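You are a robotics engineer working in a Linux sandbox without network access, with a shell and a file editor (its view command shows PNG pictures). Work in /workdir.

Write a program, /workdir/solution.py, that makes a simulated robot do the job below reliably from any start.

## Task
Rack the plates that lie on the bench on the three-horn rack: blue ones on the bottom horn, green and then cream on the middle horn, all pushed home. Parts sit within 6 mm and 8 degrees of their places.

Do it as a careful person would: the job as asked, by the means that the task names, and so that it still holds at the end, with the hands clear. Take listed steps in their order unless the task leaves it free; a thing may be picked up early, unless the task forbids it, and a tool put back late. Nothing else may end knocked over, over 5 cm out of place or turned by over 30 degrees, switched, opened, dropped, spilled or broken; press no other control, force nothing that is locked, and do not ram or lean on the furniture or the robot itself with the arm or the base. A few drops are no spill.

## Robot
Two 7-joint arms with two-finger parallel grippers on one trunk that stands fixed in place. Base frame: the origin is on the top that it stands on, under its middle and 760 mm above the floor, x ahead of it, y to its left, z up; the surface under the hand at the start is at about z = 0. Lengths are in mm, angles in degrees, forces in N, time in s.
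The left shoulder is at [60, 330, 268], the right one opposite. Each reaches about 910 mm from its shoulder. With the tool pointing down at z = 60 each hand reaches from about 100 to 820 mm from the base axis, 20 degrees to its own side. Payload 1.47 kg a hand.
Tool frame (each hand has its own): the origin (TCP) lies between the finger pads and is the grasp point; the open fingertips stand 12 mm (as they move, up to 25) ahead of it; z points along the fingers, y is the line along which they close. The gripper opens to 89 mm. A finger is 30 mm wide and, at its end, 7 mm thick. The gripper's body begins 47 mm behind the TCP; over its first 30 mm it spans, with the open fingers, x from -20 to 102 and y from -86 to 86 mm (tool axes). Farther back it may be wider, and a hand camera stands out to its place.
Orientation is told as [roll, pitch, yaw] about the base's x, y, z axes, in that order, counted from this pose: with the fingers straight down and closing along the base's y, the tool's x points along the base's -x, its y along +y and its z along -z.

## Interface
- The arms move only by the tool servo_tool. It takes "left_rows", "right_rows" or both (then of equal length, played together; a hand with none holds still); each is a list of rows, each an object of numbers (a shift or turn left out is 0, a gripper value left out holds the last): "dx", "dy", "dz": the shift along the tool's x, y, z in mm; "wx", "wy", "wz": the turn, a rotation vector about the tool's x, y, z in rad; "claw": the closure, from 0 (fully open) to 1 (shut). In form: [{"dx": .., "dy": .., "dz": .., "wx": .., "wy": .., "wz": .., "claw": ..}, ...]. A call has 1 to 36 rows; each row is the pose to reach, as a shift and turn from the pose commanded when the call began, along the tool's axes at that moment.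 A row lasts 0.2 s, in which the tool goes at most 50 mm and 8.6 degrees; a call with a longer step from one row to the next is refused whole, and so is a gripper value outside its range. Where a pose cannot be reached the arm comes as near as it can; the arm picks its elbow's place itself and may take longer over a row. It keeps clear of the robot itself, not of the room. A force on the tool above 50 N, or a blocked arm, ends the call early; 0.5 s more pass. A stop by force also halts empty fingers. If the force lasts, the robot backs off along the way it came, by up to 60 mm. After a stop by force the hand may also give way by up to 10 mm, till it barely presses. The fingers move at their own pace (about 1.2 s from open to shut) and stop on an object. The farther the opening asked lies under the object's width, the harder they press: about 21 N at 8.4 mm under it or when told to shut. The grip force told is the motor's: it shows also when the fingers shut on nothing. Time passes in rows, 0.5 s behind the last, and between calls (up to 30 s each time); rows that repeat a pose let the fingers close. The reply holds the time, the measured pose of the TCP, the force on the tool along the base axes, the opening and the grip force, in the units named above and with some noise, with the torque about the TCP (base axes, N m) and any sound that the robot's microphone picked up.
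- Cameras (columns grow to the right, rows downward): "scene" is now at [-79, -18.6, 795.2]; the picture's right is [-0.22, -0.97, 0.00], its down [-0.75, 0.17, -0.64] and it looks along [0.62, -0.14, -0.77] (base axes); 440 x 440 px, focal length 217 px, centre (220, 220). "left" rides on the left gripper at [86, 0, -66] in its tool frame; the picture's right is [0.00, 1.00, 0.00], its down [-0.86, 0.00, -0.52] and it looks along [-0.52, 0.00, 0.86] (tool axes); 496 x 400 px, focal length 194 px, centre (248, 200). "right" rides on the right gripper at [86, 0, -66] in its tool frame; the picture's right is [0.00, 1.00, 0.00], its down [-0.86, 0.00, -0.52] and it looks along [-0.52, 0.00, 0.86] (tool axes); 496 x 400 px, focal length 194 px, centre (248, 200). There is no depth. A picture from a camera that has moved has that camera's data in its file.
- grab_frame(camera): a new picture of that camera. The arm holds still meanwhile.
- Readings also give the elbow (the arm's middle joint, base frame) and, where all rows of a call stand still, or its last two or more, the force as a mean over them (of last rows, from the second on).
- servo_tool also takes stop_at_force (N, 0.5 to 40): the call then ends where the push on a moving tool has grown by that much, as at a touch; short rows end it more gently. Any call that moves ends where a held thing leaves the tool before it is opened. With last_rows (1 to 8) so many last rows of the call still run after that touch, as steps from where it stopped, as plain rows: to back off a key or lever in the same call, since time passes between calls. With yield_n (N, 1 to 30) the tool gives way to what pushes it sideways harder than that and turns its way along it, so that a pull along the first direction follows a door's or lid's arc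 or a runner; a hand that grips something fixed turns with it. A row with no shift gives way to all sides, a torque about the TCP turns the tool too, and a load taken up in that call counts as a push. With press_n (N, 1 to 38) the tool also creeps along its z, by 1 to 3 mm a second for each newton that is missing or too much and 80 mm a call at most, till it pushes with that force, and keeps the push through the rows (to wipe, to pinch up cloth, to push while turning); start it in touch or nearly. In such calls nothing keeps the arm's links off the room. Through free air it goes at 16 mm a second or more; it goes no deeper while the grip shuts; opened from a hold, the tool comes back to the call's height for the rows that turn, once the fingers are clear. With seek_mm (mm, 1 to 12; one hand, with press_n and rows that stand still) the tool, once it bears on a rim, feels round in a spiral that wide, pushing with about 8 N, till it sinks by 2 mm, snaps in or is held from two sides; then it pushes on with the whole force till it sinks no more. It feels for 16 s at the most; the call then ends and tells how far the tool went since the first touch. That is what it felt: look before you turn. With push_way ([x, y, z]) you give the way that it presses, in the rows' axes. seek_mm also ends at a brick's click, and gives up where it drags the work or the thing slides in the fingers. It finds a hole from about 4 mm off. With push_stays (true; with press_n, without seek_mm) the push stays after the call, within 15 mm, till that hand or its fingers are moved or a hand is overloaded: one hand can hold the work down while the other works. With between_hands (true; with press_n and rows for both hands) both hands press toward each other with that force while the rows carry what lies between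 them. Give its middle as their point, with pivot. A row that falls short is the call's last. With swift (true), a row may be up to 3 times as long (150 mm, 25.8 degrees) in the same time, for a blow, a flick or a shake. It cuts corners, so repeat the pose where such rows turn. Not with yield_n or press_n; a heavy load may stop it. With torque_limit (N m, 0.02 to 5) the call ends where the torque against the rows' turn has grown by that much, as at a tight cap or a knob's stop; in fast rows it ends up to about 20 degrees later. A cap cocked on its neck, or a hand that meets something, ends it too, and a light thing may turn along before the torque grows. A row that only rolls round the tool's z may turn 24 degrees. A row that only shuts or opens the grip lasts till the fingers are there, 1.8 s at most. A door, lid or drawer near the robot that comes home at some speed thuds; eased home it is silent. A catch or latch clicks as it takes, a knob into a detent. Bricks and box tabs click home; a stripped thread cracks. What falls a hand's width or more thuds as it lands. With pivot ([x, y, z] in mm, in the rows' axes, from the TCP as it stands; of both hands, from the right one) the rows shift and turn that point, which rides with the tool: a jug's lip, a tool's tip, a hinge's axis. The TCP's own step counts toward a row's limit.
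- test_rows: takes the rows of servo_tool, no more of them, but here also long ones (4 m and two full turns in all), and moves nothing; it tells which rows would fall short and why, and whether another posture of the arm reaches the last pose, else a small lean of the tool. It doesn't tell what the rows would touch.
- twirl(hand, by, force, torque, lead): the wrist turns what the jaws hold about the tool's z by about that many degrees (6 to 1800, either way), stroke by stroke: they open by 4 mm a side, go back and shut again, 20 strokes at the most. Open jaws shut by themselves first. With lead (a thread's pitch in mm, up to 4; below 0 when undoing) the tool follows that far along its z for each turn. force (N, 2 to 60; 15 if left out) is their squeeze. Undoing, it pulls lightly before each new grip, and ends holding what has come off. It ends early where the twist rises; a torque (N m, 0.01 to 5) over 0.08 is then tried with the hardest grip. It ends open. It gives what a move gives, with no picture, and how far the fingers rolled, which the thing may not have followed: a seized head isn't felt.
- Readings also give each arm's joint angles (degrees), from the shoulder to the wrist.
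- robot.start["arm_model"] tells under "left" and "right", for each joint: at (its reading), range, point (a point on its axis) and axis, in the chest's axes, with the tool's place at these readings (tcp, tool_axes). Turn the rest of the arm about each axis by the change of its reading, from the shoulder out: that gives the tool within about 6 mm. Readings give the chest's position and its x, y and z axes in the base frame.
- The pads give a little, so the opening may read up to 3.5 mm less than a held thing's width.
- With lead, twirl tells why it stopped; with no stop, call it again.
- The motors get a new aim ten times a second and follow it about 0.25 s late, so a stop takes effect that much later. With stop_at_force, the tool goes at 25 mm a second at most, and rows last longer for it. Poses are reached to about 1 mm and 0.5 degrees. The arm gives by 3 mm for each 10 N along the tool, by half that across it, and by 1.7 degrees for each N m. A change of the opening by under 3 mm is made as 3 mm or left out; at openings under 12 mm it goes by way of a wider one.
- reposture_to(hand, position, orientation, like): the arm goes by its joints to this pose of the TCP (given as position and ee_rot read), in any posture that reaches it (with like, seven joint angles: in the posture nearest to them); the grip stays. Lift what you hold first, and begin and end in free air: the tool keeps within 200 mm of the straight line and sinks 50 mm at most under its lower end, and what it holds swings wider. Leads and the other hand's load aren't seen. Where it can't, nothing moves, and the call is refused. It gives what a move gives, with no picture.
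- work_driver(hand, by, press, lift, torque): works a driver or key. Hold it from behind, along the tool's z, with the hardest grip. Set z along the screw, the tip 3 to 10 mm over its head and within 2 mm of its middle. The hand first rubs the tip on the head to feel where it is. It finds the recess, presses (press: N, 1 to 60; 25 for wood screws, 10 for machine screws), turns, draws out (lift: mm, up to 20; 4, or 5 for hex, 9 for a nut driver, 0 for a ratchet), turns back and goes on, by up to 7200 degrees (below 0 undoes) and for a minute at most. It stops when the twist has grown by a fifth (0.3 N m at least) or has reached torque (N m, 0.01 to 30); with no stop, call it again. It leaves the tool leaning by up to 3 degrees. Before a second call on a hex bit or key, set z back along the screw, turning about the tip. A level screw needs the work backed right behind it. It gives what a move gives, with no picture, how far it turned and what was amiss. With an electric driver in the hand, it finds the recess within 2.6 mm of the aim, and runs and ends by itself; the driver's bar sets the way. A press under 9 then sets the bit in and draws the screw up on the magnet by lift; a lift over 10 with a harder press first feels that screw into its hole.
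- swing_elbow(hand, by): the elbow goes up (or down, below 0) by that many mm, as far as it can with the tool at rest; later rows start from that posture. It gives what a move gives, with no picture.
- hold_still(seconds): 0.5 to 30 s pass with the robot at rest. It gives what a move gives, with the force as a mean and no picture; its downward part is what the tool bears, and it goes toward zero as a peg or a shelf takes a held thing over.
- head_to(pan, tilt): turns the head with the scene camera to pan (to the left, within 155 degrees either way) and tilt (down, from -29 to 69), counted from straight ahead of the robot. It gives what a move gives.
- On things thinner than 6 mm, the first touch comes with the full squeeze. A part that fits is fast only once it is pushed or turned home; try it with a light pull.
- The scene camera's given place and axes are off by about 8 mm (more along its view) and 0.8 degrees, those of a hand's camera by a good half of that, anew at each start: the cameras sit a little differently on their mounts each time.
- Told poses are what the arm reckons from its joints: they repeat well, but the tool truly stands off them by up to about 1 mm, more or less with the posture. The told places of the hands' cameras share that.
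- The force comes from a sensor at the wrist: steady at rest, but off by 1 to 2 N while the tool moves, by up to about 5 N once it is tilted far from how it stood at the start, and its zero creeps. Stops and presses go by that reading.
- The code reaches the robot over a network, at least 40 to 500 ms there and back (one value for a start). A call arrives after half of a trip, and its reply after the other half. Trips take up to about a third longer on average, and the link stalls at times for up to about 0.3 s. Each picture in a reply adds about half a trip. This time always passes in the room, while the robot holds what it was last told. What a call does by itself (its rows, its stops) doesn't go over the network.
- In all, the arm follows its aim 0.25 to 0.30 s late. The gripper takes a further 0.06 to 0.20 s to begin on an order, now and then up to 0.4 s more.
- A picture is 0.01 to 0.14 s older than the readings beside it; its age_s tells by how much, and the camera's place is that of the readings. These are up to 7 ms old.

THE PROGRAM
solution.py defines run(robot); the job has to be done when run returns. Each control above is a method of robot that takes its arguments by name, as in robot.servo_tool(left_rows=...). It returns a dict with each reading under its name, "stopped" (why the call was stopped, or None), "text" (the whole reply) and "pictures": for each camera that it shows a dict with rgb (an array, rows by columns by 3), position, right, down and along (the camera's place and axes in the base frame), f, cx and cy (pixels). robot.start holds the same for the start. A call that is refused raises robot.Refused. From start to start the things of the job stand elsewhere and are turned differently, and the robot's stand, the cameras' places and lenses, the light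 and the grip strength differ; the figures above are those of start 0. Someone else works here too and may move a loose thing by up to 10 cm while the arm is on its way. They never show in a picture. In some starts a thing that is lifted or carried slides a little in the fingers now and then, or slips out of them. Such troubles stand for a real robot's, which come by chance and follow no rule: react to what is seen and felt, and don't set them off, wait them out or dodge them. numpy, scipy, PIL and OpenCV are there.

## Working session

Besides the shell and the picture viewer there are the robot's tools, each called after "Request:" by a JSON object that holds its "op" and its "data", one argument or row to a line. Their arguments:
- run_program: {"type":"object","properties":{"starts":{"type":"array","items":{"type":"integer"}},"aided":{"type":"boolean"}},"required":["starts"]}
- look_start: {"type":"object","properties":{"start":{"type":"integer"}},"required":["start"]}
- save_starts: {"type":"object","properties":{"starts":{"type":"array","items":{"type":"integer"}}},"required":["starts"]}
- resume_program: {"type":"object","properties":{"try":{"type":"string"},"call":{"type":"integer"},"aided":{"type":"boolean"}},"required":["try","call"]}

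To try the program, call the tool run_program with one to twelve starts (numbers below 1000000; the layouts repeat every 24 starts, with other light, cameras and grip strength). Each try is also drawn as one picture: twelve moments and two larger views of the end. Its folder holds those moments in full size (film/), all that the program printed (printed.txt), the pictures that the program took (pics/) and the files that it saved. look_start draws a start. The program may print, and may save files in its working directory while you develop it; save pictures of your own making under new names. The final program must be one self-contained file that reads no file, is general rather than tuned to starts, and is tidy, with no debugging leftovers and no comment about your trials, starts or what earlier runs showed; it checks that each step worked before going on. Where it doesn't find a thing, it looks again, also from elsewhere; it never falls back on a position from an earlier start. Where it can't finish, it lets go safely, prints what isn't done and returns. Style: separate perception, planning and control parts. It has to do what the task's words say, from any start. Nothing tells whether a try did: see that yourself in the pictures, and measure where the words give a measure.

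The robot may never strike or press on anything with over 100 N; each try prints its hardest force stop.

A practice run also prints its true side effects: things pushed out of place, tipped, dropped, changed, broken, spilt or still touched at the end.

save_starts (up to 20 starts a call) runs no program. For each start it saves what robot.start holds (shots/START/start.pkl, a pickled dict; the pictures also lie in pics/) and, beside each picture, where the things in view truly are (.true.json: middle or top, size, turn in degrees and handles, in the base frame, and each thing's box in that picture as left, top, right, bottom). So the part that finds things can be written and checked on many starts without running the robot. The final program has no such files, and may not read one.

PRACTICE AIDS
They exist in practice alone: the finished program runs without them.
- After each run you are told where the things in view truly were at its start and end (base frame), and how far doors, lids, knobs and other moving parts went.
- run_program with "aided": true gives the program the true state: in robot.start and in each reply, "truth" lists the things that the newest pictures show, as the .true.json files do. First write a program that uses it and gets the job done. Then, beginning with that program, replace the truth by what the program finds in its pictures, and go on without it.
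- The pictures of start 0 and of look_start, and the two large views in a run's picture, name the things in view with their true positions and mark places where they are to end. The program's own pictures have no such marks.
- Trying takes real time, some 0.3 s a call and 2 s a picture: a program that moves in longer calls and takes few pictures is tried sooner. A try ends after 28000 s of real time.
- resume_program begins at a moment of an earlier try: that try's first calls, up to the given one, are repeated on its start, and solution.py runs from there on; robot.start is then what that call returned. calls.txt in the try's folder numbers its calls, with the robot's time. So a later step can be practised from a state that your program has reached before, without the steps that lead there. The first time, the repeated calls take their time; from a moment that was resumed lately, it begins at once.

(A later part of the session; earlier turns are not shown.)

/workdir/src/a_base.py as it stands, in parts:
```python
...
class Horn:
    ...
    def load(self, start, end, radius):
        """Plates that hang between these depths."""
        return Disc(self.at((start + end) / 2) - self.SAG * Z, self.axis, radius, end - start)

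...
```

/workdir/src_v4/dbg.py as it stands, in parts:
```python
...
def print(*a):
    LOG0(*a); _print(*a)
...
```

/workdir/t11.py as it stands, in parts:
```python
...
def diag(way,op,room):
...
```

```bash
cd /workdir && python3 ana.py 044 | cut -c1-260 | grep -v "stops so far: 1, the hardest at 137 N'\]"; n=$(grep -n "passed its limit" runs/044_start131/calls.log | head -1 | cut -d: -f1); sed -n "$((n-32)),$((n+22))p" runs/044_start131/calls.log | grep -v "stops so far: 1, the hardest at 137 N'\]" | cut -c1-220
```

```text
== runs/044_start130
  rack ['[ 434.7 -602.2    0. ] -0.02 ', '[ 426.4 -600.9    0. ] -0.41 ', '[ 428.4 -599.8    0. ] 0.56 ']
  held 23 mean [ 0.4 -0.2  0.4] max [0.9 2.9 2.2]
  hover 23 max [1.5 3.8 0. ]
  push ['b 120.9>112.9/24.6', 'b 92.5>92.5/12.1', 'b 72.4>73.5/12.5', 'g 150.9>142.8/15.9', 'g 126.4>127.1/7.8', 'g 110.3>111.1/7.8', 'g 94.2>94.5/7.6', 'c 81.4>81.5/4.4', 'c 68.6>69.1/5.', 'c 55.8>58.3/4.8', 'c 43.0>43.7/4.4']
     #198 servo17 r t342.2 p[387.1,-579.6,174.2] e[42.8,-10.7,168.8] F[-0.4,-0.3,-0.2] T[0.02,-0.05,0.03] g61.5/0.1 q[2,-3,-19,137,-51,64,21] {'stop_at_force': 23.72} STOP row 15 (right hand): the force on the tool changed by as much
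     #373 servo26 r t655.3 p[401.3,-575.9,407.7] e[58.7,-7.3,165.1] F[-0.8,-0.5,-0.3] T[0.0,-0.06,0.09] g61.5/0.0 q[-2,-12,-3,116,-57,94,11] {'stop_at_force': 16.86} STOP row 12 (right hand): the force on the tool changed by as much 
   Racked 3 blue, 4 green, 4 cream.
  aims +++++++++-++
  faces ['blue 1.9', 'green 0.7', 'cream 0.7']
== runs/044_start131
  rack ['[ 380.7 -607.4    0. ] 0.17 ', '[ 375.4 -602.1    0. ] -0.32 ', '[ 375.7 -599.5    0. ] 0.12 ']
  held 26 mean [-0.4 -0.8 -1.8] max [ 1.6  2.4 15.4]
  hover 19 max [1.5 2.7 0. ]
  push ['b 120.9>110.1/25.', 'b 89.7>90.6/11.8', 'b 69.6>70.6/11.7', 'g 150.9>140.9/17.3', 'g 124.5>124.6/7.6', 'g 108.4>108.7/8.4', 'g 92.3>93.1/7.8', 'c 79.5>79.7/0.1', 'c 79.5>70.1/18.4', 'c 79.5>70.6/39.6', 'c 79.5>70.6/38.8', 'c 57.5>57.9/4.6', 'c 44.7>44
     #117 servo21 r t183.6 p[306.0,-582.5,174.0] e[39.2,-11.4,169.3] F[0.2,-0.3,-0.2] T[0.0,0.04,-0.01] g61.9/0.0 q[-9,-18,-14,150,-53,63,16] {'stop_at_force': 23.72} STOP row 21 (right hand): the force on the tool changed by as much
     #498 servo21 r t894.7 p[336.4,-576.9,407.3] e[59.1,-7.0,165.0] F[0.2,-0.6,-0.2] T[-0.01,0.03,-0.04] g61.9/0.1 q[-34,-27,20,129,-50,84,4] {'stop_at_force': 16.86} STOP row 14 (right hand): the force on the tool changed by as much
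     #590 servo17 r t1064.0 p[352.8,-575.9,408.1] e[58.7,-7.0,165.1] F[0.1,-0.5,0.0] T[0.0,0.02,-0.02] g61.9/0.0 q[-41,-25,26,126,-48,83,3] {'stop_at_force': 16.86} STOP row 11 (right hand): the force on the tool changed by as much a
     #701 servo8 r t1240.8 p[319.9,-576.7,399.8] e[59.3,5.5,163.8] F[-0.1,-1.0,-0.2] T[0.02,0.04,-0.02] g62.7/0.0 q[-38,-37,21,138,-49,75,12]  STOP row 2 (right hand): the force on the tool passed its limit at 13
        ! ['stops so far: 1, the hardest at 137 N', 'stopped in row 2 (right hand): the force on the tool passed its limit at 137 N (the readings are from after the stop); the commanded pose is now the measured one']
   Trying again: the right hand ran into something.
   Starting over: the plate is not on the horn.
     #773 servo15 r t1381.9 p[326.1,-578.8,405.3] e[58.4,-7.0,164.3] F[2.4,-0.9,-1.0] T[0.03,0.03,0.05] g61.9/0.1 q[-44,-31,27,131,-46,80,0] {'stop_at_force': 13.43} STOP row 15 (right hand): the force on the tool changed by as much 
     #783 servo15 r t1399.7 p[325.7,-578.7,404.7] e[58.7,-6.9,164.3] F[2.1,-1.7,0.1] T[0.07,0.07,0.02] g62.4/0.3 q[-42,-31,26,131,-47,81,1] {'stop_at_force': 13.43} STOP row 15 (right hand): the force on the tool changed by as much a
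   Racked 3 blue, 4 green, 3 cream.
   Not done: a cream plate is on its horn but not home.
   Not done: 1 of the cream plates not racked.
  aims +----++++++++++
  faces ['blue 1.1', 'green 0.2', 'cream 0.4']
== runs/044_start132
  rack ['[ 377.6 -604.4    0. ] 0.09 ', '[ 376.5 -601.4    0. ] -0.3 ', '[ 377.6 -599.6    0. ] 0.59 ']
  held 22 mean [-0.1 -0.3 -0.7] max [0.7 1.5 5.4]
  hover 18 max [2.3 2.4 0. ]
  push ['b 120.9>112.3/22.4', 'b 91.9>92./14.1', 'b 71.8>73.1/13.1', 'g 150.9>142.8/18.2', 'g 126.4>127.5/8.5', 'g 110.3>110.6/8.8', 'g 94.2>94.9/8.8', 'c 81.4>82./4.3', 'c 68.6>69.5/5.1', 'c 55.8>55.8/4.9', 'c 43.0>43.5/5.2']
     #115 servo21 r t166.2 p[354.8,-579.4,174.0] e[45.9,-10.0,168.6] F[0.1,-0.1,-0.1] T[-0.02,0.0,0.0] g61.9/0.0 q[-9,-8,-8,144,-56,64,25] {'stop_at_force': 23.72} STOP row 12 (right hand): the force on the tool changed by as much as
     #498 servo21 r t841.2 p[351.5,-576.4,407.9] e[58.9,-7.1,165.3] F[0.1,-0.2,-0.1] T[-0.02,0.01,-0.02] g61.9/0.1 q[-43,-26,28,127,-48,82,2] {'stop_at_force': 16.86} STOP row 11 (right hand): the force on the tool changed by as much
     #749 servo13 r t1271.8 p[346.5,-578.7,406.5] e[58.5,-7.1,164.1] F[0.3,-0.5,0.1] T[0.03,0.02,-0.08] g62.3/0.2 q[-43,-26,27,127,-48,83,3] {'stop_at_force': 13.43} STOP row 12 (right hand): the force on the tool changed by as much 
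   Racked 3 blue, 4 green, 4 cream.
  aims +++++++++++
  faces ['blue 2.3', 'green 0.7', 'cream 0.0']
== runs/044_start133
  rack ['[ 384.7 -607.7    0. ] 0.07 ', '[ 375.2 -601.5    0. ] -0.16 ', '[ 376.3 -599.2    0. ] 0.34 ']
  held 25 mean [-0.7 -0.9 -0.4] max [1.7 3.9 2.6]
  hover 19 max [2.1 3.  0. ]
  push ['b 120.9>110.5/23.7', 'b 90.1>90.6/12.5', 'b 70.0>70.9/13.', 'g 150.9>141.4/15.4', 'g 125.0>125.2/8.4', 'g 108.9>109.9/7.6', 'g 92.8>94./7.7', 'c 80.0>80./4.3', 'c 67.2>67.3/4.5', 'c 54.4>54.5/4.5', 'c 41.6>42.2/5.2']
     #121 servo20 r t169.8 p[302.3,-583.3,175.3] e[38.5,-11.5,169.9] F[-0.6,-1.0,0.9] T[0.19,-0.12,0.02] g61.6/0.0 q[-10,-20,-14,151,-52,62,15] {'stop_at_force': 23.72} STOP row 20 (right hand): the force on the tool changed by as mu
     #428 servo24 r t704.0 p[350.7,-577.9,407.2] e[58.7,-6.9,164.1] F[-0.8,-0.9,0.9] T[0.2,-0.12,0.05] g62.1/0.0 q[-43,-25,28,126,-48,83,4] {'stop_at_force': 16.86} STOP row 11 (right hand): the force on the tool changed by as much a
     #536 servo20 r t884.9 p[358.5,-577.1,407.1] e[58.8,-7.0,164.7] F[-0.8,-1.1,1.1] T[0.25,-0.11,0.05] g62.1/0.0 q[-41,-24,27,125,-49,84,4] {'stop_at_force': 16.86} STOP row 10 (right hand): the force on the tool changed by as much 
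     #641 servo17 r t1062.5 p[360.4,-574.4,407.9] e[58.8,-7.2,164.9] F[-0.8,-1.1,1.1] T[0.24,-0.12,0.04] g62.1/0.0 q[-37,-23,25,125,-50,85,5] {'stop_at_force': 16.86} STOP row 9 (right hand): the force on the tool changed by as much 
     #829 servo12 r t1365.2 p[345.7,-577.4,406.3] e[58.9,-6.9,164.3] F[-0.9,-1.2,1.7] T[0.29,-0.14,0.01] g62.3/0.1 q[-34,-25,21,127,-50,86,5] {'stop_at_force': 13.43} STOP row 12 (right hand): the force on the tool changed by as much
   Racked 3 blue, 4 green, 4 cream.
  aims -++--+++++++++
  faces ['blue 1.3', 'green 0.5', 'cream 0.5']
== runs/044_start134
  rack ['[ 384.1 -605.2    0. ] -0.04 ', '[ 376.9 -602.1    0. ] -0.38 ', '[ 381.1 -600.8    0. ] 0.91 ']
  held 36 mean [ 1.  -0.6 -0.1] max [1.8 3.3 4.8]
  hover 21 max [3.7 3.7 0. ]
  push ['b 120.9>113.9/26.4', 'b 93.5>94.4/12.6', 'b 73.4>74./12.1', 'g 150.9>145.3/16.1', 'g 128.9>129.5/8.2', 'g 112.8>113.1/8.8', 'g 96.7>97.4/8.1', 'c 83.9>84.1/5.', 'c 71.1>72./5.2', 'c 58.3>58.5/4.2', 'c 45.5>45.9/4.9']
     #129 servo20 r t212.7 p[336.5,-582.5,174.7] e[42.6,-10.5,169.5] F[-0.2,-0.7,-0.1] T[0.06,-0.02,0.03] g62.0/0.1 q[-9,-13,-11,146,-54,62,20] {'stop_at_force': 23.72} STOP row 16 (right hand): the force on the tool changed by as mu
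     #223 servo18 r t396.8 p[361.5,-581.9,174.4] e[46.5,-9.8,168.6] F[-0.6,-0.6,-0.1] T[0.04,-0.06,0.09] g61.7/0.0 q[-2,-7,-14,142,-56,65,26] {'stop_at_force': 23.72} STOP row 11 (right hand): the force on the tool changed by as much
     #342 servo13 r t621.3 p[347.3,-581.4,174.1] e[44.5,-10.5,168.6] F[0.0,-0.6,0.2] T[0.07,-0.01,0.01] g62.0/0.0 q[-4,-10,-14,144,-55,64,23] {'stop_at_force': 23.72} STOP row 13 (right hand): the force on the tool changed by as much
     #514 servo24 r t934.2 p[321.4,-577.9,405.8] e[59.4,-6.9,165.2] F[-0.2,-0.2,-0.2] T[-0.02,0.0,0.07] g61.7/0.1 q[-38,-31,22,132,-49,82,2] {'stop_at_force': 16.86} STOP row 18 (right hand): the force on the tool changed by as much 
     #630 servo12 r t1163.6 p[429.3,-108.2,32.6] e[2.6,0.6,-167.7] F[0.1,0.6,-9.4] T[0.46,0.11,-0.02] g58.7/27.2 q[54,15,-21,137,5,30,16] {'stop_at_force': 23.8} STOP row 12 (right hand): the force on the tool changed by as much as
   Starting over: the plate came down on something.
     #833 servo12 r t1541.5 p[452.4,-106.0,32.8] e[1.4,0.5,-121.3] F[-1.3,0.8,-1.9] T[-0.13,0.03,-0.1] g45.9/27.0 q[14,17,15,134,-10,30,-21] {'stop_at_force': 18.9} STOP row 12 (right hand): the force on the tool changed by as much a
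   Starting over: the plate came down on something.
     #837 servo16 r t1549.2 p[587.9,-254.4,69.1] e[0.1,0.2,-140.2] F[0.4,0.6,-0.2] T[-0.07,0.06,-0.01] g0.0/10.9 q[1,24,7,113,-4,43,-29]  STOP row 10 (right hand): the held thing left the tool; the commanded
        ! ['stopped in row 10 (right hand): the held thing left the tool; the commanded pose is now the measured one']
   Trying again: the right hand does not hold the plate.
   Racked 3 blue, 4 green, 4 cream.
  aims --++---+----++++-----++++
  faces ['blue 0.2', 'green 1.2', 'cream 0.2']
== runs/044_start135
  rack ['[ 389.8 -604.3    0. ] -0.2 ', '[ 374.5 -601.9    0. ] -0.66 ', '[ 374.8 -599.1    0. ] 0.52 ']
  held 22 mean [-0.9  0.8 -3.2] max [ 2.   2.1 13. ]
  hover 19 max [3.9 1.4 0. ]
  push ['b 120.9>110.7/24.5', 'b 90.3>91.5/13.6', 'b 70.2>72.1/13.', 'g 150.9>140.4/17.6', 'g 124.0>124.6/7.4', 'g 107.9>108./8.5', 'g 91.8>91.8/7.2', 'c 79.0>79.3/4.5', 'c 66.2>66.9/4.8', 'c 53.4>53.6/4.7', 'c 40.6>41.1/4.2']
     #118 servo20 r t193.9 p[363.5,-578.8,173.5] e[47.5,-10.1,167.8] F[0.1,1.0,0.3] T[-0.06,-0.01,0.04] g61.7/0.0 q[-5,-6,-10,142,-56,66,27] {'stop_at_force': 23.72} STOP row 9 (right hand): the force on the tool changed by as much a
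     #226 servo17 r t395.3 p[360.2,-579.1,173.7] e[47.1,-10.0,167.9] F[-0.2,1.0,0.3] T[-0.06,-0.03,0.07] g61.7/0.1 q[-4,-7,-12,142,-56,65,26] {'stop_at_force': 23.72} STOP row 10 (right hand): the force on the tool changed by as much
     #413 servo27 r t749.1 p[293.4,-576.2,405.2] e[58.8,-7.3,165.2] F[0.2,0.9,-0.3] T[-0.11,0.03,0.0] g62.0/0.0 q[-36,-37,20,137,-48,81,-1] {'stop_at_force': 16.86} STOP row 23 (right hand): the force on the tool changed by as much a
     #483 servo24 r t887.8 p[314.3,-575.9,405.4] e[59.1,-7.0,164.7] F[0.4,1.0,-0.2] T[-0.08,0.03,0.0] g62.0/0.0 q[-36,-32,21,133,-49,83,2] {'stop_at_force': 16.86} STOP row 19 (right hand): the force on the tool changed by as much as
   Racked 3 blue, 4 green, 4 cream.
  aims +++++++++++
  faces ['blue 4.2', 'green 2.3', 'cream 2.0']
  #672 servo2 l t1188.4 p[440.4,-61.3,176.3] e[89.9,-0.1,-180.0] F[-0.8,1.4,1.0] T[0.08,0.03,0.06] g64.1/0.1 q[-6,25,30,131,105,70,-69]  
  #673 servo8 l t1190.6 p[440.0,28.9,175.8] e[89.9,-0.1,-179.9] F[-0.7,1.1,0.9] T[0.05,0.02,0.05] g64.1/0.1 q[-14,21,24,137,94,79,-67]  
  #674 servo20 r t1195.3 p[497.8,-394.0,456.3] e[4.7,-44.8,-93.0] F[0.0,-0.2,-4.8] T[0.03,0.02,0.02] g12.3/27.9 q[-74,-30,67,99,-17,83,-97]  
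  #675 servo11 r t1198.3 p[462.0,-594.5,453.0] e[3.8,-45.0,-92.5] F[0.1,-0.4,-4.7] T[0.06,0.02,0.01] g12.3/27.9 q[-76,-24,47,110,-23,64,-110]  
  #676 servo4 r t1199.7 p[418.1,-594.1,450.8] e[3.8,-45.0,-92.9] F[0.2,-0.5,-4.7] T[0.06,0.04,0.0] g12.3/28.1 q[-71,-32,39,118,-19,61,-115]  
  #677 hold_ r t1200.9 p[418.3,-594.5,450.4] e[3.8,-45.0,-92.9] F[0.2,-0.5,-4.8] T[0.06,0.04,0.0] g12.3/28.0 q[-72,-32,39,118,-19,61,-115]  
  #678 grab_frame {'camera': 'right'}
@@ held cream slip [ 0.1 -0.7 -0.8]
  #679 servo5 r t1202.9 p[390.8,-593.8,448.4] e[4.7,-45.0,-93.0] F[0.0,-0.2,-4.6] T[0.06,0.04,0.01] g12.3/27.8 q[-68,-36,34,123,-18,59,-118]  
  #680 hold_ r t1204.0 p[390.9,-594.2,448.9] e[4.7,-45.0,-93.0] F[0.1,-0.7,-4.4] T[0.12,0.03,0.01] g12.3/27.8 q[-68,-36,34,123,-18,59,-118]  
  #681 grab_frame {'camera': 'right'}
@@ held cream slip [ 0.4 -0.2 -0.7]
  #682 servo3 r t1205.6 p[384.7,-593.8,448.4] e[4.2,-44.6,-93.1] F[0.0,-0.3,-4.6] T[0.06,0.04,0.01] g12.3/28.4 q[-68,-37,34,124,-16,60,-119]  
  #683 servo19 r t1210.0 p[340.9,-595.6,445.6] e[4.1,-45.0,-92.6] F[0.3,-0.4,-4.7] T[0.06,0.05,-0.01] g12.3/27.9 q[-64,-44,26,130,-16,58,-124] {'stop_at_force': 10.0} 
@@ aim [0.0, -1.0] True
  #684 servo2 r t1211.5 p[340.5,-595.9,445.9] e[4.3,-45.2,-92.7] F[0.2,-0.7,0.3] T[0.06,0.04,0.0] g30.5/0.0 q[-64,-44,26,131,-16,58,-124]  
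  #685 servo8 r t1213.7 p[337.9,-538.3,502.7] e[4.3,-45.2,-92.7] F[0.0,-0.5,0.1] T[0.03,0.02,0.01] g30.5/0.1 q[-63,-47,28,121,-13,71,-125]  
  #686 servo6 r t1215.6 p[407.7,-538.2,506.1] e[4.2,-45.1,-92.7] F[0.0,-0.6,0.3] T[0.06,0.02,0.01] g30.5/0.0 q[-69,-36,39,111,-15,72,-119]  
  #687 servo2 r t1217.3 p[407.4,-538.3,506.1] e[4.3,-45.2,-92.7] F[-0.3,-0.7,0.3] T[0.07,-0.01,0.03] g62.4/0.2 q[-69,-37,39,111,-15,72,-119]  
  #688 repos r t1219.0 p[401.7,-538.7,509.4] e[28.3,-43.8,-129.7] F[0.0,-0.5,0.1] T[0.02,0.01,0.01] g62.4/0.1 q[-60,-32,37,111,-28,76,-84]  
  #689 repos r t1220.5 p[402.8,-540.0,518.5] e[50.8,-32.2,-160.7] F[0.2,-0.5,0.2] T[0.03,0.02,-0.02] g62.4/0.0 q[-50,-29,34,111,-40,80,-50]  
  #690 repos r t1222.0 p[419.9,-564.8,465.2] e[53.9,-19.8,-179.1] F[0.2,-0.5,0.3] T[0.04,0.01,-0.02] g62.4/0.1 q[-44,-17,33,109,-48,87,-20]  
  #691 repos r t1223.7 p[441.2,-578.1,410.4] e[58.6,-7.3,163.8] F[0.2,-0.7,0.4] T[0.07,0.01,-0.03] g62.4/0.0 q[-40,-4,33,107,-54,94,10]  
  #692 servo1 r t1224.5 p[440.3,-579.4,411.4] e[58.6,-7.2,163.7] F[0.1,-0.4,0.1] T[0.0,0.03,-0.01] g62.4/0.0 q[-40,-4,33,107,-54,94,10]  
  #693 hold_ r t1225.7 p[440.3,-579.4,411.2] e[58.6,-7.2,163.7] F[0.1,-0.5,-0.1] T[0.0,0.03,-0.02] g62.4/0.1 q[-40,-4,33,107,-54,94,10]  
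  #694 servo10 r t1228.3 p[390.7,-578.8,407.9] e[58.6,-7.2,163.8] F[0.0,-0.7,0.1] T[0.03,0.0,-0.01] g62.4/0.1 q[-40,-16,29,118,-51,88,7] {'stop_at_force': 10.0} 
  #695 servo15 r t1231.9 p[321.5,-577.9,405.4] e[58.7,-7.2,163.9] F[3.8,0.0,2.3] T[-0.01,0.07,0.05] g62.7/1.2 q[-38,-30,22,131,-48,83,2] {'stop_at_force': 13.43} 
  #696 servo4 r t1233.4 p[319.7,-577.3,405.3] e[58.8,-7.2,163.9] F[3.9,1.2,2.0] T[-0.06,0.09,0.01] g62.7/1.2 q[-38,-30,22,132,-48,83,2]  
  #697 servo4 r t1234.8 p[317.6,-577.4,405.6] e[58.8,-7.2,163.9] F[3.8,0.3,2.3] T[-0.08,0.11,0.03] g62.7/0.8 q[-38,-31,22,132,-48,83,2]  
  #698 servo4 r t1236.3 p[317.5,-577.3,405.5] e[58.9,-7.1,164.0] F[4.8,0.5,3.5] T[-0.09,0.14,0.01] g62.7/1.4 q[-38,-31,22,132,-48,83,2]  
  #699 servo4 r t1237.7 p[317.5,-577.3,405.5] e[58.9,-7.1,164.0] F[4.6,0.6,3.5] T[-0.09,0.13,0.03] g62.7/0.9 q[-38,-31,22,132,-48,83,2]  
  #700 servo4 r t1239.7 p[316.0,-577.6,406.1] e[59.0,-7.2,163.8] F[5.0,0.7,1.8] T[-0.11,0.18,0.03] g59.9/0.4 q[-38,-31,22,132,-49,83,2]  
  #701 servo8 r t1240.8 p[319.9,-576.7,399.8] e[59.3,5.5,163.8] F[-0.1,-1.0,-0.2] T[0.02,0.04,-0.02] g62.7/0.0 q[-38,-37,21,138,-49,75,12]  STOP row 2 (right hand): the force on the tool passed its limit at 13
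     ! ['stops so far: 1, the hardest at 137 N', 'stopped in row 2 (right hand): the force on the tool passed its limit at 137 N (the readings are from after the stop); the commanded pose is now the measured one']
Trying again: the right hand ran into something.
  #702 repos r t1242.5 p[441.2,-579.0,410.5] e[58.4,-7.2,163.6] F[-0.1,-0.6,0.1] T[0.0,0.01,-0.01] g62.7/0.0 q[-40,-4,33,107,-54,94,10]  
  #703 servo1 r t1243.4 p[440.3,-578.3,410.4] e[58.4,-7.2,163.6] F[-0.1,-0.5,0.1] T[0.01,0.0,0.0] g62.7/0.1 q[-40,-4,33,107,-54,94,10]  
  #704 hold_ r t1244.5 p[440.4,-578.4,410.3] e[58.4,-7.2,163.6] F[0.2,-0.6,0.1] T[0.02,0.03,-0.04] g62.7/0.0 q[-40,-4,33,107,-54,94,10]  
  #705 servo10 r t1247.2 p[390.7,-578.8,408.8] e[58.9,-7.2,163.9] F[0.5,-0.6,0.0] T[0.01,0.04,-0.07] g62.7/0.1 q[-40,-16,29,118,-51,88,7] {'stop_at_force': 10.0} 
  #706 servo15 r t1250.8 p[319.8,-579.3,404.2] e[58.9,-7.2,163.9] F[0.1,-0.4,0.1] T[0.01,0.03,-0.02] g62.7/0.0 q[-38,-30,22,132,-49,83,2] {'stop_at_force': 13.43} 
  #707 servo4 r t1252.2 p[318.6,-578.6,404.4] e[58.9,-7.2,163.8] F[0.0,-0.6,0.1] T[0.02,0.01,-0.01] g62.7/0.1 q[-38,-31,22,132,-49,83,2]  
  #708 servo4 r t1253.7 p[316.3,-578.9,404.2] e[58.9,-7.2,163.8] F[0.3,-0.4,0.1] T[0.0,0.04,-0.04] g62.7/0.1 q[-38,-31,22,132,-49,83,2]  
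  #709 servo8 r t1256.0 p[441.1,-579.1,410.0] e[58.4,-7.4,163.5] F[-0.1,-0.6,0.1] T[0.01,0.0,0.02] g62.7/0.0 q[-39,-4,32,107,-54,94,10]  
@@ push cream aim 79.5 reached [79.7  0.1]
Starting over: the plate is not on the horn.
  #710 hold_ r t1257.6 p[440.7,-579.1,410.1] e[58.5,-7.4,163.5] F[-0.2,-0.5,0.0] T[-0.02,0.0,0.02] g62.7/0.0 q[-39,-4,32,107,-54,94,10]  
```

```bash
cd /workdir && for f in $(grep -l "passed its limit" runs/*/calls.log); do python3 - $f <<'E'
import sys,re
L=open(sys.argv[1]).read().split('\n')
n=0
for i,l in enumerate(L):
    m=re.search(r"passed its limit at (\d+) N",l)
    if m and l.startswith('     !') and int(m.group(1))>=75:
        n+=1
        if n>2: break
        print('==',sys.argv[1],m.group(1),'N')
        calls=[x for x in L[max(0,i-14):i] if x.startswith('  #')][-4:]
        for c in calls: print(re.sub(r' q\[.*?\]','',c)[:175])
E
done
```

```text
== runs/019_start34/calls.log 178 N
  #783 servo1 r t1504.9 p[492.4,-578.2,410.1] e[58.8,-7.3,163.5] F[0.2,1.9,-2.8] T[-0.49,0.16,0.07] g61.9/0.1  
  #784 servo11 r t1507.8 p[440.3,-579.2,407.1] e[58.7,-7.3,163.5] F[-0.6,2.3,-2.8] T[-0.52,0.09,0.18] g61.9/0.1 {'stop_at_force': 10.0} 
  #785 servo13 r t1511.1 p[361.0,-578.2,405.8] e[58.8,-7.1,164.1] F[6.6,1.4,0.1] T[-0.54,0.17,0.27] g62.3/1.1  
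  #786 servo17 r t1513.6 p[391.1,-557.7,416.2] e[56.5,0.5,172.5] F[-0.5,2.0,-2.8] T[-0.51,0.03,0.1] g62.3/0.0 {'stop_at_force': 26.0} STOP row 10 (right hand): the force on th
== runs/020_start34/calls.log 127 N
  #1 grab_frame {'camera': 'right'}
  #2 servo17 r t1513.8 p[376.8,-566.4,411.6] e[58.6,-4.9,168.1] F[-0.6,2.0,-2.9] T[-0.52,0.06,0.13] g61.9/0.0 {'stop_at_force': 26.0} STOP row 10 (right hand): the force on th
== runs/021_start34/calls.log 163 N
  #11 grab_frame {'camera': 'right'}
  #12 servo3 r t1521.2 p[351.5,-578.6,402.9] e[58.5,-7.1,163.9] F[4.0,3.1,-2.5] T[-0.45,0.11,0.14] g61.9/0.1  
  #13 grab_frame {'camera': 'right'}
  #14 servo3 r t1522.8 p[387.8,-564.5,416.2] e[57.9,-3.6,168.8] F[2.9,0.8,-2.8] T[-0.46,0.23,-0.1] g62.7/0.1  STOP row 3 (right hand): the force on the tool passed its limit a
== runs/022_start34/calls.log 169 N
  #4 repos r t1517.7 p[434.6,-483.0,382.7] e[61.9,-61.7,-169.0] F[-0.2,2.4,-3.7] T[-0.61,0.14,0.11] g0.0/22.8  
  #5 repos r t1518.9 p[312.9,-445.6,387.8] e[-13.3,-90.0,-93.3] F[-0.2,2.5,-3.8] T[-0.58,0.18,0.15] g0.0/22.3  
  #6 servo6 r t1520.8 p[313.5,-476.1,387.4] e[-101.3,-90.0,-5.2] F[-0.4,2.5,-4.1] T[-0.59,0.2,0.17] g0.0/22.8  
  #7 servo19 r t1524.4 p[319.0,-492.4,395.2] e[147.4,-88.9,106.6] F[-0.2,2.9,-4.1] T[-0.6,0.18,0.17] g0.0/0.0 {'stop_at_force': 8.0} STOP row 15 (right hand): the force on the
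== runs/024_start34/calls.log 311 N
  #33 servo3 r t1250.0 p[325.8,-579.1,401.6] e[58.6,-7.2,163.7] F[-0.2,2.0,-2.9] T[-0.5,0.13,0.12] g61.9/0.0  
  #34 hold_ r t1254.6 p[325.8,-579.1,401.7] e[58.6,-7.2,163.7] F[-0.3,2.0,-3.0] T[-0.52,0.13,0.13] g61.9/0.1  
  #35 servo22 r t1257.4 p[320.3,-579.1,401.9] e[58.8,-7.1,163.6] F[-0.1,1.6,-3.0] T[-0.51,0.08,0.16] g61.9/0.1 {'stop_at_force': 5.0} STOP row 10 (right hand): the force on th
  #36 servo3 r t1258.3 p[351.8,-557.5,419.8] e[58.9,-3.5,168.7] F[-1.1,0.7,-4.0] T[-0.58,0.06,0.16] g69.2/0.9  STOP row 2 (right hand): the force on the tool passed its limit 
== runs/025_start34/calls.log 166 N
  #48 servo34 r t1257.7 p[320.3,-579.4,401.4] e[58.3,-7.1,163.6] F[0.3,2.1,-3.1] T[-0.53,0.14,0.16] g61.9/0.1 {'stop_at_force': 3.5} STOP row 10 (right hand): the force on the
  #49 servo2 r t1258.7 p[324.7,-579.4,401.5] e[59.0,-7.1,163.5] F[-0.9,1.8,-3.0] T[-0.51,0.09,0.19] g61.9/0.1  
  #50 hold_ r t1261.3 p[324.6,-579.5,401.6] e[59.0,-7.1,163.5] F[-0.6,1.9,-3.0] T[-0.51,0.11,0.17] g61.9/0.1  
  #51 servo34 r t1263.8 p[341.6,-578.8,410.9] e[59.2,-4.5,167.1] F[-0.7,2.1,-3.4] T[-0.6,0.08,0.16] g62.7/0.1 {'stop_at_force': 3.5} STOP row 9 (right hand): the force on the 
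== runs/026_start34/calls.log 173 N
  #34 hold_ r t1224.8 p[329.9,-578.8,402.9] e[58.5,-7.3,163.6] F[-0.3,1.9,-3.1] T[-0.53,0.13,0.13] g61.9/0.1  
  #35 servo6 r t1226.7 p[330.6,-579.1,401.7] e[58.5,-7.3,163.6] F[-0.7,2.2,-3.1] T[-0.54,0.09,0.18] g61.9/0.1  
  #36 hold_ r t1228.8 p[330.4,-579.2,401.7] e[58.5,-7.3,163.6] F[-0.8,2.2,-3.1] T[-0.55,0.09,0.2] g61.9/0.1  
  #37 servo6 r t1230.7 p[356.6,-575.8,400.5] e[56.9,-3.5,168.7] F[-0.2,2.0,-2.6] T[-0.5,0.06,0.11] g61.9/0.0  STOP row 6 (right hand): the force on the tool passed its limit a
== runs/043_start1007/calls.log 162 N
  #527 servo4 r t1040.8 p[285.6,-578.3,405.1] e[58.8,-7.2,164.5] F[5.7,0.2,4.6] T[0.09,-0.04,0.21] g62.4/1.5  
  #528 servo4 r t1042.5 p[285.6,-578.3,405.1] e[58.8,-7.2,164.5] F[5.7,0.3,4.5] T[0.08,-0.04,0.2] g62.4/1.5  
  #529 servo4 r t1044.1 p[284.7,-578.0,404.6] e[58.6,-7.0,164.3] F[5.4,1.5,2.9] T[0.12,-0.22,0.12] g62.0/0.7  
  #530 servo9 r t1045.2 p[318.2,-567.6,421.4] e[59.4,-3.6,169.3] F[-0.6,0.0,0.6] T[0.12,-0.09,0.08] g67.2/0.0  STOP row 2 (right hand): the force on the tool passed its limit 
== runs/044_start131/calls.log 137 N
  #698 servo4 r t1236.3 p[317.5,-577.3,405.5] e[58.9,-7.1,164.0] F[4.8,0.5,3.5] T[-0.09,0.14,0.01] g62.7/1.4  
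  #699 servo4 r t1237.7 p[317.5,-577.3,405.5] e[58.9,-7.1,164.0] F[4.6,0.6,3.5] T[-0.09,0.13,0.03] g62.7/0.9  
  #700 servo4 r t1239.7 p[316.0,-577.6,406.1] e[59.0,-7.2,163.8] F[5.0,0.7,1.8] T[-0.11,0.18,0.03] g59.9/0.4  
  #701 servo8 r t1240.8 p[319.9,-576.7,399.8] e[59.3,5.5,163.8] F[-0.1,-1.0,-0.2] T[0.02,0.04,-0.02] g62.7/0.0  STOP row 2 (right hand): the force on the tool passed its limit
```

```bash
cd /workdir && f=$(ls shots/0/pics/*scene*.true.json | head -1); python3 - $f <<'E'
import json,sys,glob,pickle
d=json.load(open(sys.argv[1]))
d=d if isinstance(d,list) else d.get('things',d)
seen=set()
for x in d:
    if x['name'] not in seen or 'and-a' in x['name']: print(x); seen.add(x['name'])
L=pickle.load(open('runs/043_start1007/log.pkl','rb'))
for x in L[-8:]:
    if x['truth'] and x['cam']=='right':
        t=[y for y in x['truth'] if y['centre'][2]>300]
        if len(t)>4:
            for y in t: print(y)
            break
E
```

```text
{'name': 'two-kilo weight plate', 'centre': [465.0, -37.0, 10.0], 'size': [190.0, 190.0, 19.0], 'yaw': 87.0, 'tilt': 0, 'foot_top_z': [0.0, 19.0], 'box': [176, 222, 220, 260]}
{'name': 'one-kilo weight plate', 'centre': [478.0, 193.0, 8.0], 'size': [160.0, 160.0, 15.0], 'yaw': 88.0, 'tilt': 0, 'foot_top_z': [0.0, 15.0], 'box': [125, 233, 164, 266]}
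{'name': 'half-kilo weight plate', 'centre': [468.0, -677.0, 6.0], 'size': [135.0, 135.0, 12.0], 'yaw': 87.0, 'tilt': 0, 'foot_top_z': [0.0, 13.0]}
{'name': 'one-and-a-half-kilo weight plate', 'centre': [248.0, -600.0, 601.0], 'size': [175.0, 175.0, 18.0], 'yaw': 95.0, 'tilt': 87, 'foot_top_z': [481.0, 721.0], 'box': [413, 93, 440, 144]}
{'name': 'one-and-a-half-kilo weight plate', 'centre': [229.0, -600.0, 600.0], 'size': [175.0, 175.0, 18.0], 'yaw': 92.0, 'tilt': 87, 'foot_top_z': [480.0, 720.0], 'box': [420, 105, 440, 151]}
{'name': 'five-kilo weight plate', 'centre': [233.0, -600.0, 145.0], 'size': [230.0, 230.0, 26.0], 'yaw': 92.0, 'tilt': 87, 'foot_top_z': [-13.0, 302.0], 'box': [327, 241, 353, 258]}
{'name': 'one-kilo weight plate', 'centre': [229.0, -600.0, 385.0], 'size': [160.0, 160.0, 15.0], 'yaw': 90.0, 'tilt': 87, 'foot_top_z': [279.0, 490.0]}
{'name': 'one-kilo weight plate', 'centre': [244.0, -600.0, 385.0], 'size': [160.0, 160.0, 15.0], 'yaw': -81.0, 'tilt': 87, 'foot_top_z': [283.0, 488.0]}
{'name': 'one-kilo weight plate', 'centre': [259.0, -600.0, 386.0], 'size': [160.0, 160.0, 15.0], 'yaw': 89.0, 'tilt': 87, 'foot_top_z': [274.0, 499.0]}
{'name': 'one-kilo weight plate', 'centre': [274.0, -600.0, 387.0], 'size': [160.0, 160.0, 15.0], 'yaw': 90.0, 'tilt': 87, 'foot_top_z': [282.0, 492.0]}
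{'name': 'half-kilo weight plate', 'centre': [314.0, -600.0, 389.0], 'size': [135.0, 135.0, 12.0], 'yaw': 93.0, 'tilt': 87, 'foot_top_z': [294.0, 485.0]}
{'name': 'half-kilo weight plate', 'centre': [288.0, -600.0, 388.0], 'size': [135.0, 135.0, 12.0], 'yaw': 79.0, 'tilt': 87, 'foot_top_z': [306.0, 470.0]}
{'name': 'half-kilo weight plate', 'centre': [301.0, -600.0, 388.0], 'size': [135.0, 135.0, 12.0], 'yaw': 89.0, 'tilt': 87, 'foot_top_z': [295.0, 482.0]}
{'name': 'half-kilo weight plate', 'centre': [327.0, -600.0, 390.0], 'size': [135.0, 135.0, 12.0], 'yaw': 92.0, 'tilt': 87, 'foot_top_z': [298.0, 481.0]}
{'name': 'one-and-a-half-kilo weight plate', 'centre': [248.0, -600.0, 601.0], 'size': [175.0, 175.0, 18.0], 'yaw': 95.0, 'tilt': 87, 'foot_top_z': [481.0, 721.0]}
{'name': 'one-and-a-half-kilo weight plate', 'centre': [229.0, -600.0, 600.0], 'size': [175.0, 175.0, 18.0], 'yaw': 92.0, 'tilt': 87, 'foot_top_z': [480.0, 720.0]}
```

```bash
cd /workdir && cat > tilt.py <<'E'
import sys,glob,re,numpy as np
from scipy.spatial.transform import Rotation
TD=np.diag([-1.,1,-1]); ax=np.array([np.cos(np.radians(3)),0,np.sin(np.radians(3))]); up=np.array([-ax[2],0,ax[0]])
def rd(l):
    p=np.array(eval(re.search(r' p(\[.*?\])',l).group(1)));e=eval(re.search(r' e(\[.*?\])',l).group(1))
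    R=Rotation.from_euler('xyz',e,degrees=True).as_matrix()@TD
    a,b=(p+R@[-15,s*34.5,20.6] for s in(1,-1))
    # plate yaw (pitch 0) and depth of its middle
    da,db=-a@ax,-b@ax
    yaw=(da-db)/(a[1]-b[1])
    mid=da+yaw*(-600-a[1])
    return np.degrees(yaw),mid,-(p+R@[-15,0,20.6])@ax
T={'green':15,'cream':12.5}; Rr={'green':80,'cream':67.5}
allg=[]
for d in sorted(sum((glob.glob(f'runs/{p}*') for p in sys.argv[1:]),[])):
    L=open(d+'/calls.log').read().split('\n'); out=[]; prev=None
    for i,l in enumerate(L):
        m=re.match(r'@@ push (green|cream) aim ([\d.]+) reached \[ *([\d.]+)',l)
        kick='passed its limit' in l and l.startswith('  #')
        if kick: k=kk
        elif m: k=kk=m.group(1)
        else: continue
        seq=[x for x in L[max(0,i-6):i+1] if x.startswith('  #')]
        y,mid,dep=rd(seq[-2])
        if prev: 
            g=prev[1]-mid-T[k]; gr=g-abs(np.radians(y-prev[0]))*Rr[k]
            out.append(f'{"KICK " if kick else ""}{k[0]}{y:+.1f}° {g:.1f}/{gr:.1f}'); allg.append((g,gr,y-prev[0]))
        else: out.append(f'{k[0]}{y:+.1f}°')
        if not kick: prev=(y,mid)
    print(d[5:],' | '.join(out))
a=np.array(allg); a=a[abs(a[:,0])<3]; print(a.mean(0),a.std(0),(a[:,1]<0).mean())
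E
python3 tilt.py 037 043_start1007 044
```

```text
037_start104 g+0.5° | g+0.1° 0.3/-0.3 | g+1.1° 1.0/-0.3 | g+1.0° 0.0/-0.1 | c+1.5° 0.5/-0.0 | c+0.9° 0.0/-0.6 | c+1.0° 0.6/0.5 | c+1.0° 0.7/0.6
037_start112 g+0.1° | g+0.7° 0.7/-0.1 | g+1.1° 0.5/-0.0 | g+1.0° 0.5/0.4 | c+0.9° 0.4/0.3 | c+0.6° -0.1/-0.5 | c+1.0° 0.4/-0.1 | c+1.0° 0.2/0.1
037_start117 g+0.1° | g+0.7° 0.6/-0.2 | g+0.9° 0.3/0.0 | g+0.9° -0.0/-0.1 | c+0.7° 1.0/0.8 | c+0.5° 0.5/0.2 | c+1.0° 0.5/-0.1 | c-0.1° -0.1/-1.4
037_start120 g-0.0° | g+0.7° 0.6/-0.4 | g+1.1° 0.5/-0.1 | g+0.6° -0.1/-0.9 | c+1.5° 1.0/-0.0 | c+0.5° -0.3/-1.4 | c+0.7° 0.5/0.2 | c+0.6° 1.3/1.1
037_start121 g+0.2° | g+0.4° 0.4/0.2 | g+0.9° 0.6/-0.1 | g+1.0° 0.2/0.0 | c+0.6° 0.5/0.1 | c+0.2° 0.7/0.3 | c+0.2° 0.4/0.4 | c+0.6° 0.0/-0.4
037_start122 g+0.1° | g+0.7° 0.8/-0.2 | g+1.1° 0.4/-0.0 | g+0.3° 0.1/-0.9 | c+0.5° -0.1/-0.4 | c+1.2° 0.7/-0.1 | c+0.8° 1.1/0.6 | c+0.8° 0.1/0.0
037_start123 g+0.4° | g+0.4° 0.1/0.1 | g+0.6° 0.4/0.2 | g+0.8° 0.8/0.4 | c+1.1° 0.3/-0.1 | c+3.6° 0.2/-2.7 | c+0.9° 0.9/-2.4 | c+1.0° 0.9/0.7
037_start124 g+0.0° | g+0.5° 0.6/-0.1 | g+0.9° 0.6/0.1 | g+0.8° 0.2/0.0 | c+0.6° 0.5/0.3 | c+0.6° 0.5/0.5 | c+1.0° 0.6/0.2 | c+1.3° 0.1/-0.3
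037_start125 g+0.3° | g+0.6° 0.5/0.1 | g+1.1° 0.5/-0.1 | g+1.2° 0.6/0.4 | c+0.7° 0.0/-0.5 | c+1.0° 0.9/0.6 | c+1.0° 0.1/0.1 | c+0.9° 0.7/0.6
037_start126 g+0.2° | g+0.8° 0.8/-0.0 | g+0.8° 0.3/0.2 | g+0.5° -0.2/-0.6 | c+0.6° 0.3/0.2 | c+0.5° 1.3/1.2 | c+0.4° -0.5/-0.6 | c+0.6° 0.2/0.0
043_start1007 g-0.1° | g+0.3° 0.6/0.1 | KICK g+0.4° 0.1/-0.0 | g+2.2° 0.9/-1.8 | g+1.2° 0.2/-1.2 | c+1.3° 0.2/0.0 | c+0.9° 0.7/0.2 | c+0.8° 0.3/0.2 | c+0.2° 0.1/-0.6
044_start130 g+1.2° | g+1.1° 0.6/0.4 | g+0.5° 0.9/0.2 | g+0.9° 1.7/1.2 | c+0.2° 0.4/-0.5 | c+0.9° 0.0/-0.8 | c+0.9° -1.7/-1.7 | c+0.5° 2.0/1.5
044_start131 g-0.1° | g+0.3° 1.4/0.8 | g+1.7° 1.2/-0.7 | g+1.9° 0.7/0.4 | KICK g+0.4° -2.1/-4.1 | c+0.4° 0.5/-1.2 | c+0.6° -2.9/-3.2 | c+0.6° -13.0/-13.1 | c+0.5° -12.5/-12.6 | c+0.5° 0.2/0.1 | c+0.4° 0.6/0.5
044_start132 g+0.2° | g+0.7° 0.3/-0.4 | g+2.2° 2.3/0.2 | g+1.7° 0.5/-0.1 | c+1.4° 0.3/-0.1 | c+0.9° -0.0/-0.7 | c+1.2° 1.2/0.7 | c+1.0° -0.2/-0.5
044_start133 g+0.1° | g+0.6° 1.3/0.6 | g+1.2° 0.5/-0.4 | g+1.9° 1.1/0.1 | c+0.9° 1.3/0.1 | c+0.7° 0.2/-0.0 | c+0.6° 0.2/0.0 | c+0.6° -0.1/-0.2
044_start134 g+0.7° | g+1.5° 1.0/-0.1 | g+1.6° 1.4/1.2 | g+1.6° 0.6/0.6 | c+0.8° 0.7/-0.2 | c+1.6° -0.3/-1.2 | c+1.0° 0.9/0.1 | c+1.0° 0.1/0.0
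044_start135 g+1.7° | g+1.7° 0.9/0.7 | g+1.1° 1.4/0.6 | g+1.0° 1.1/0.9 | c+0.9° 0.0/-0.1 | c+1.1° -0.0/-0.3 | c+0.8° 0.7/0.4 | c+0.4° -0.1/-0.6
[ 0.44966405 -0.10613279  0.04096461] [0.64428176 0.80146247 0.62635562] 0.49586776859504134
```

```bash
cd /workdir && f=runs/044_start134/calls.log; a=$(grep -n "  #622 " $f | cut -d: -f1); sed -n "$a,$((a+26))p" $f | sed 's/ q\[[^]]*\]//' | cut -c1-200; echo ......; a=$(grep -n "  #825 " $f | cut -d: -f1); sed -n "$a,$((a+34))p" $f | sed 's/ q\[[^]]*\]//' | cut -c1-200
```

```text
  #622 servo2 r t1144.5 p[693.7,-488.2,151.9] e[-0.2,0.0,150.1] F[0.0,1.0,0.3] T[-0.12,-0.01,-0.01] g74.9/0.1  
  #623 grab_frame {'camera': 'right'}
@@ hover right green [ 706.6 -551. ] True offset [-0.5  0.2  0. ]
  #624 servo6 r t1146.9 p[731.3,-507.6,54.7] e[0.2,0.0,150.0] F[0.2,0.7,0.5] T[-0.08,0.03,-0.01] g74.9/0.0  
  #625 servo11 r t1149.9 p[731.1,-506.6,23.0] e[0.2,0.0,150.0] F[0.1,0.9,0.2] T[-0.12,0.03,-0.01] g74.9/0.0 {'stop_at_force': 5.5} 
  #626 servo2 r t1151.7 p[731.0,-506.4,23.1] e[0.1,0.0,150.0] F[-0.1,0.9,0.3] T[-0.11,0.05,-0.05] g58.7/27.9  
  #627 servo6 r t1153.8 p[731.5,-507.3,66.3] e[-0.3,-0.2,150.0] F[-0.2,0.7,-9.8] T[0.34,-0.29,-0.02] g58.7/27.3  
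  #628 servo8 r t1156.2 p[571.6,-466.3,68.5] e[0.1,0.3,148.5] F[0.3,0.9,-9.5] T[0.31,-0.22,-0.01] g58.7/27.4  
  #629 servo16 r t1160.1 p[428.8,-111.3,66.8] e[0.1,-0.3,-167.4] F[0.4,-0.3,-10.1] T[0.48,0.2,-0.04] g58.7/27.6  
  #630 servo12 r t1163.6 p[429.3,-108.2,32.6] e[2.6,0.6,-167.7] F[0.1,0.6,-9.4] T[0.46,0.11,-0.02] g58.7/27.2 {'stop_at_force': 23.8} STOP row 12 (right hand): the force on the tool changed by as much
Starting over: the plate came down on something.
  #631 hold_ r t1165.3 p[429.3,-108.3,32.9] e[2.6,0.6,-167.7] F[-0.2,0.4,-9.4] T[0.46,0.07,-0.01] g58.7/27.4  
  #632 servo4 r t1166.8 p[428.2,-111.0,67.5] e[-0.1,0.0,-166.8] F[0.2,0.6,-9.7] T[0.43,0.14,-0.02] g58.7/27.0  
  #633 servo22 r t1172.1 p[571.1,-467.3,67.7] e[-0.1,0.3,148.4] F[-0.7,0.8,-9.4] T[0.31,-0.35,-0.03] g58.7/27.3  
  #634 servo11 r t1175.8 p[731.7,-506.6,67.6] e[0.1,-0.2,150.1] F[0.0,0.7,-9.6] T[0.34,-0.25,-0.02] g58.7/27.4  
  #635 servo12 r t1179.0 p[733.1,-506.7,32.9] e[2.4,0.5,149.4] F[-0.9,2.8,5.5] T[-0.82,0.51,-0.32] g58.7/27.4 {'stop_at_force': 23.8} 
  #636 servo2 r t1182.7 p[733.5,-505.0,32.0] e[0.3,-0.1,150.0] F[0.4,0.7,0.3] T[-0.08,0.05,-0.01] g76.6/0.1  
  #637 servo8 r t1185.1 p[730.6,-507.9,101.2] e[0.0,0.2,149.8] F[-0.2,0.5,0.3] T[-0.06,-0.03,-0.02] g76.6/0.1  
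  #638 repos r t1187.1 p[542.3,-311.7,211.4] e[-3.4,-10.8,171.9] F[-0.1,0.4,0.4] T[-0.02,0.0,-0.01] g76.6/0.0  
  #639 repos r t1189.2 p[530.6,-439.6,419.2] e[0.2,12.9,-179.8] F[-0.3,0.7,-0.3] T[-0.09,-0.04,-0.04] g76.6/0.1  
  #640 grab_frame {'camera': 'left'}
  #641 grab_frame {'camera': 'right'}
@@ survey False [('c', 683, -375), ('g', 707, -550), ('c', 671, -5), ('c', 493, -708), ('c', 685, -756)]
  #642 repos r t1194.9 p[601.6,-243.0,186.9] e[-12.4,-7.1,-135.4] F[-0.7,0.6,0.4] T[-0.05,-0.1,0.0] g76.6/0.1  
  #643 repos r t1197.2 p[665.2,-495.1,152.2] e[0.1,-0.1,-179.8] F[-0.1,0.4,0.4] T[-0.04,0.0,-0.01] g76.6/0.0  
  #644 servo2 r t1198.3 p[665.2,-495.1,152.2] e[0.1,-0.1,-179.8] F[0.0,0.6,0.5] T[-0.08,0.01,-0.01] g76.6/0.2  
  #645 grab_frame {'camera': 'right'}
......
  #825 servo2 r t1523.4 p[635.5,-351.2,153.9] e[0.1,0.0,-150.1] F[0.0,0.7,-0.2] T[-0.07,0.02,-0.01] g62.4/0.1  
  #826 grab_frame {'camera': 'right'}
@@ hover right cream [ 683.1 -375. ] True offset [0.9 1.9 0. ]
  #827 servo6 r t1525.8 p[662.2,-335.2,56.7] e[0.0,0.0,-150.1] F[0.4,0.5,-0.4] T[-0.05,0.07,-0.03] g62.4/0.1  
  #828 servo11 r t1528.7 p[661.3,-334.4,23.7] e[-0.1,-0.1,-149.6] F[-0.1,0.4,0.1] T[-0.03,-0.01,-0.02] g62.4/0.1 {'stop_at_force': 5.5} 
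  #829 servo2 r t1531.0 p[662.2,-334.6,25.7] e[0.2,0.3,-149.8] F[1.4,-2.1,1.9] T[0.2,0.03,-0.08] g46.5/27.5  
  #830 servo5 r t1533.6 p[661.2,-335.4,68.2] e[-0.4,-0.1,-150.2] F[0.2,0.7,-4.9] T[0.11,0.14,-0.02] g46.5/26.7  
  #831 servo12 r t1536.8 p[473.3,-134.7,68.1] e[-0.1,-0.3,-125.1] F[0.0,0.7,-5.0] T[0.06,0.17,-0.01] g45.9/27.3  
  #832 servo3 r t1538.2 p[451.6,-107.9,69.9] e[0.0,-0.2,-120.8] F[0.2,0.8,-5.1] T[0.04,0.23,-0.02] g45.9/27.2  
  #833 servo12 r t1541.5 p[452.4,-106.0,32.8] e[1.4,0.5,-121.3] F[-1.3,0.8,-1.9] T[-0.13,0.03,-0.1] g45.9/27.0 {'stop_at_force': 18.9} STOP row 12 (right hand): the force on the tool changed by as muc
Starting over: the plate came down on something.
  #834 hold_ r t1543.2 p[452.2,-106.5,33.6] e[1.0,0.3,-120.9] F[-1.4,0.3,-1.0] T[-0.14,-0.11,-0.11] g45.9/27.0  
  #835 servo4 r t1544.8 p[452.5,-107.7,68.0] e[-1.0,0.0,-120.9] F[0.0,0.4,-4.8] T[0.09,0.21,-0.03] g45.9/27.2  
  #836 servo4 r t1546.3 p[474.1,-135.7,69.3] e[0.2,-0.2,-125.3] F[-0.1,0.8,-5.2] T[0.05,0.18,-0.01] g45.9/27.9  
  #837 servo16 r t1549.2 p[587.9,-254.4,69.1] e[0.1,0.2,-140.2] F[0.4,0.6,-0.2] T[-0.07,0.06,-0.01] g0.0/10.9  STOP row 10 (right hand): the held thing left the tool; the commanded
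     ! ['stopped in row 10 (right hand): the held thing left the tool; the commanded pose is now the measured one']
  #838 hold_ r t1550.9 p[587.7,-254.4,69.1] e[0.1,0.2,-140.2] F[0.3,0.5,0.1] T[-0.04,0.05,-0.01] g0.0/22.4  
Trying again: the right hand does not hold the plate.
  #839 hold_ r t1552.6 p[587.7,-254.4,69.1] e[0.1,0.2,-140.2] F[-0.1,0.4,0.0] T[-0.03,-0.01,-0.02] g0.0/22.7  
  #840 servo8 r t1555.0 p[587.3,-254.4,149.1] e[0.1,0.2,-140.1] F[0.1,0.8,-0.6] T[-0.08,0.03,-0.01] g0.0/22.2  
  #841 repos r t1556.4 p[530.4,-440.1,420.3] e[-0.2,13.2,180.0] F[0.1,1.0,0.2] T[-0.13,0.04,-0.06] g0.0/21.9  
  #842 servo2 r t1558.8 p[530.6,-440.2,420.2] e[0.0,13.1,179.8] F[0.1,1.0,-0.5] T[-0.11,0.02,-0.05] g88.8/0.2  
  #843 grab_frame {'camera': 'left'}
  #844 grab_frame {'camera': 'right'}
@@ survey False [('c', 592, -265), ('c', 492, -708), ('c', 686, -757)]
  #845 repos r t1564.2 p[561.4,-309.3,154.5] e[0.0,-0.1,-179.9] F[0.3,0.5,-0.3] T[-0.04,0.06,-0.01] g88.8/0.1  
  #846 servo2 r t1566.0 p[561.7,-309.7,154.9] e[0.0,0.1,-180.0] F[0.1,0.7,0.0] T[-0.08,0.03,-0.01] g62.7/0.1  
  #847 grab_frame {'camera': 'right'}
@@ hover right cream [ 591.9 -265.5] True offset [0.5 0.7 0. ]
  #848 servo6 r t1568.5 p[593.1,-309.5,55.7] e[-0.1,0.1,-180.0] F[-0.1,0.8,0.2] T[-0.08,0.0,-0.01] g62.7/0.1  
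  #849 servo11 r t1571.4 p[591.8,-308.8,24.2] e[0.1,-0.4,-180.0] F[-0.2,0.8,0.0] T[-0.08,-0.02,-0.01] g62.7/0.0 {'stop_at_force': 5.5} 
  #850 servo2 r t1574.0 p[591.6,-308.2,25.6] e[0.0,-0.2,-179.7] F[2.3,1.3,-0.3] T[-0.13,0.23,-0.09] g46.5/27.7  
  #851 servo5 r t1575.8 p[592.3,-309.3,68.2] e[0.3,-0.1,179.8] F[0.1,0.9,-5.2] T[-0.32,0.02,-0.02] g45.9/28.0  
  #852 servo7 r t1577.9 p[520.4,-203.8,69.1] e[-0.1,0.1,-166.5] F[-0.1,0.6,-4.8] T[-0.27,-0.04,-0.02] g45.9/27.4  
  #853 servo3 r t1579.5 p[504.0,-171.5,69.4] e[0.0,-0.1,-161.7] F[0.2,0.8,-5.0] T[-0.29,-0.03,-0.02] g45.9/27.7  
```

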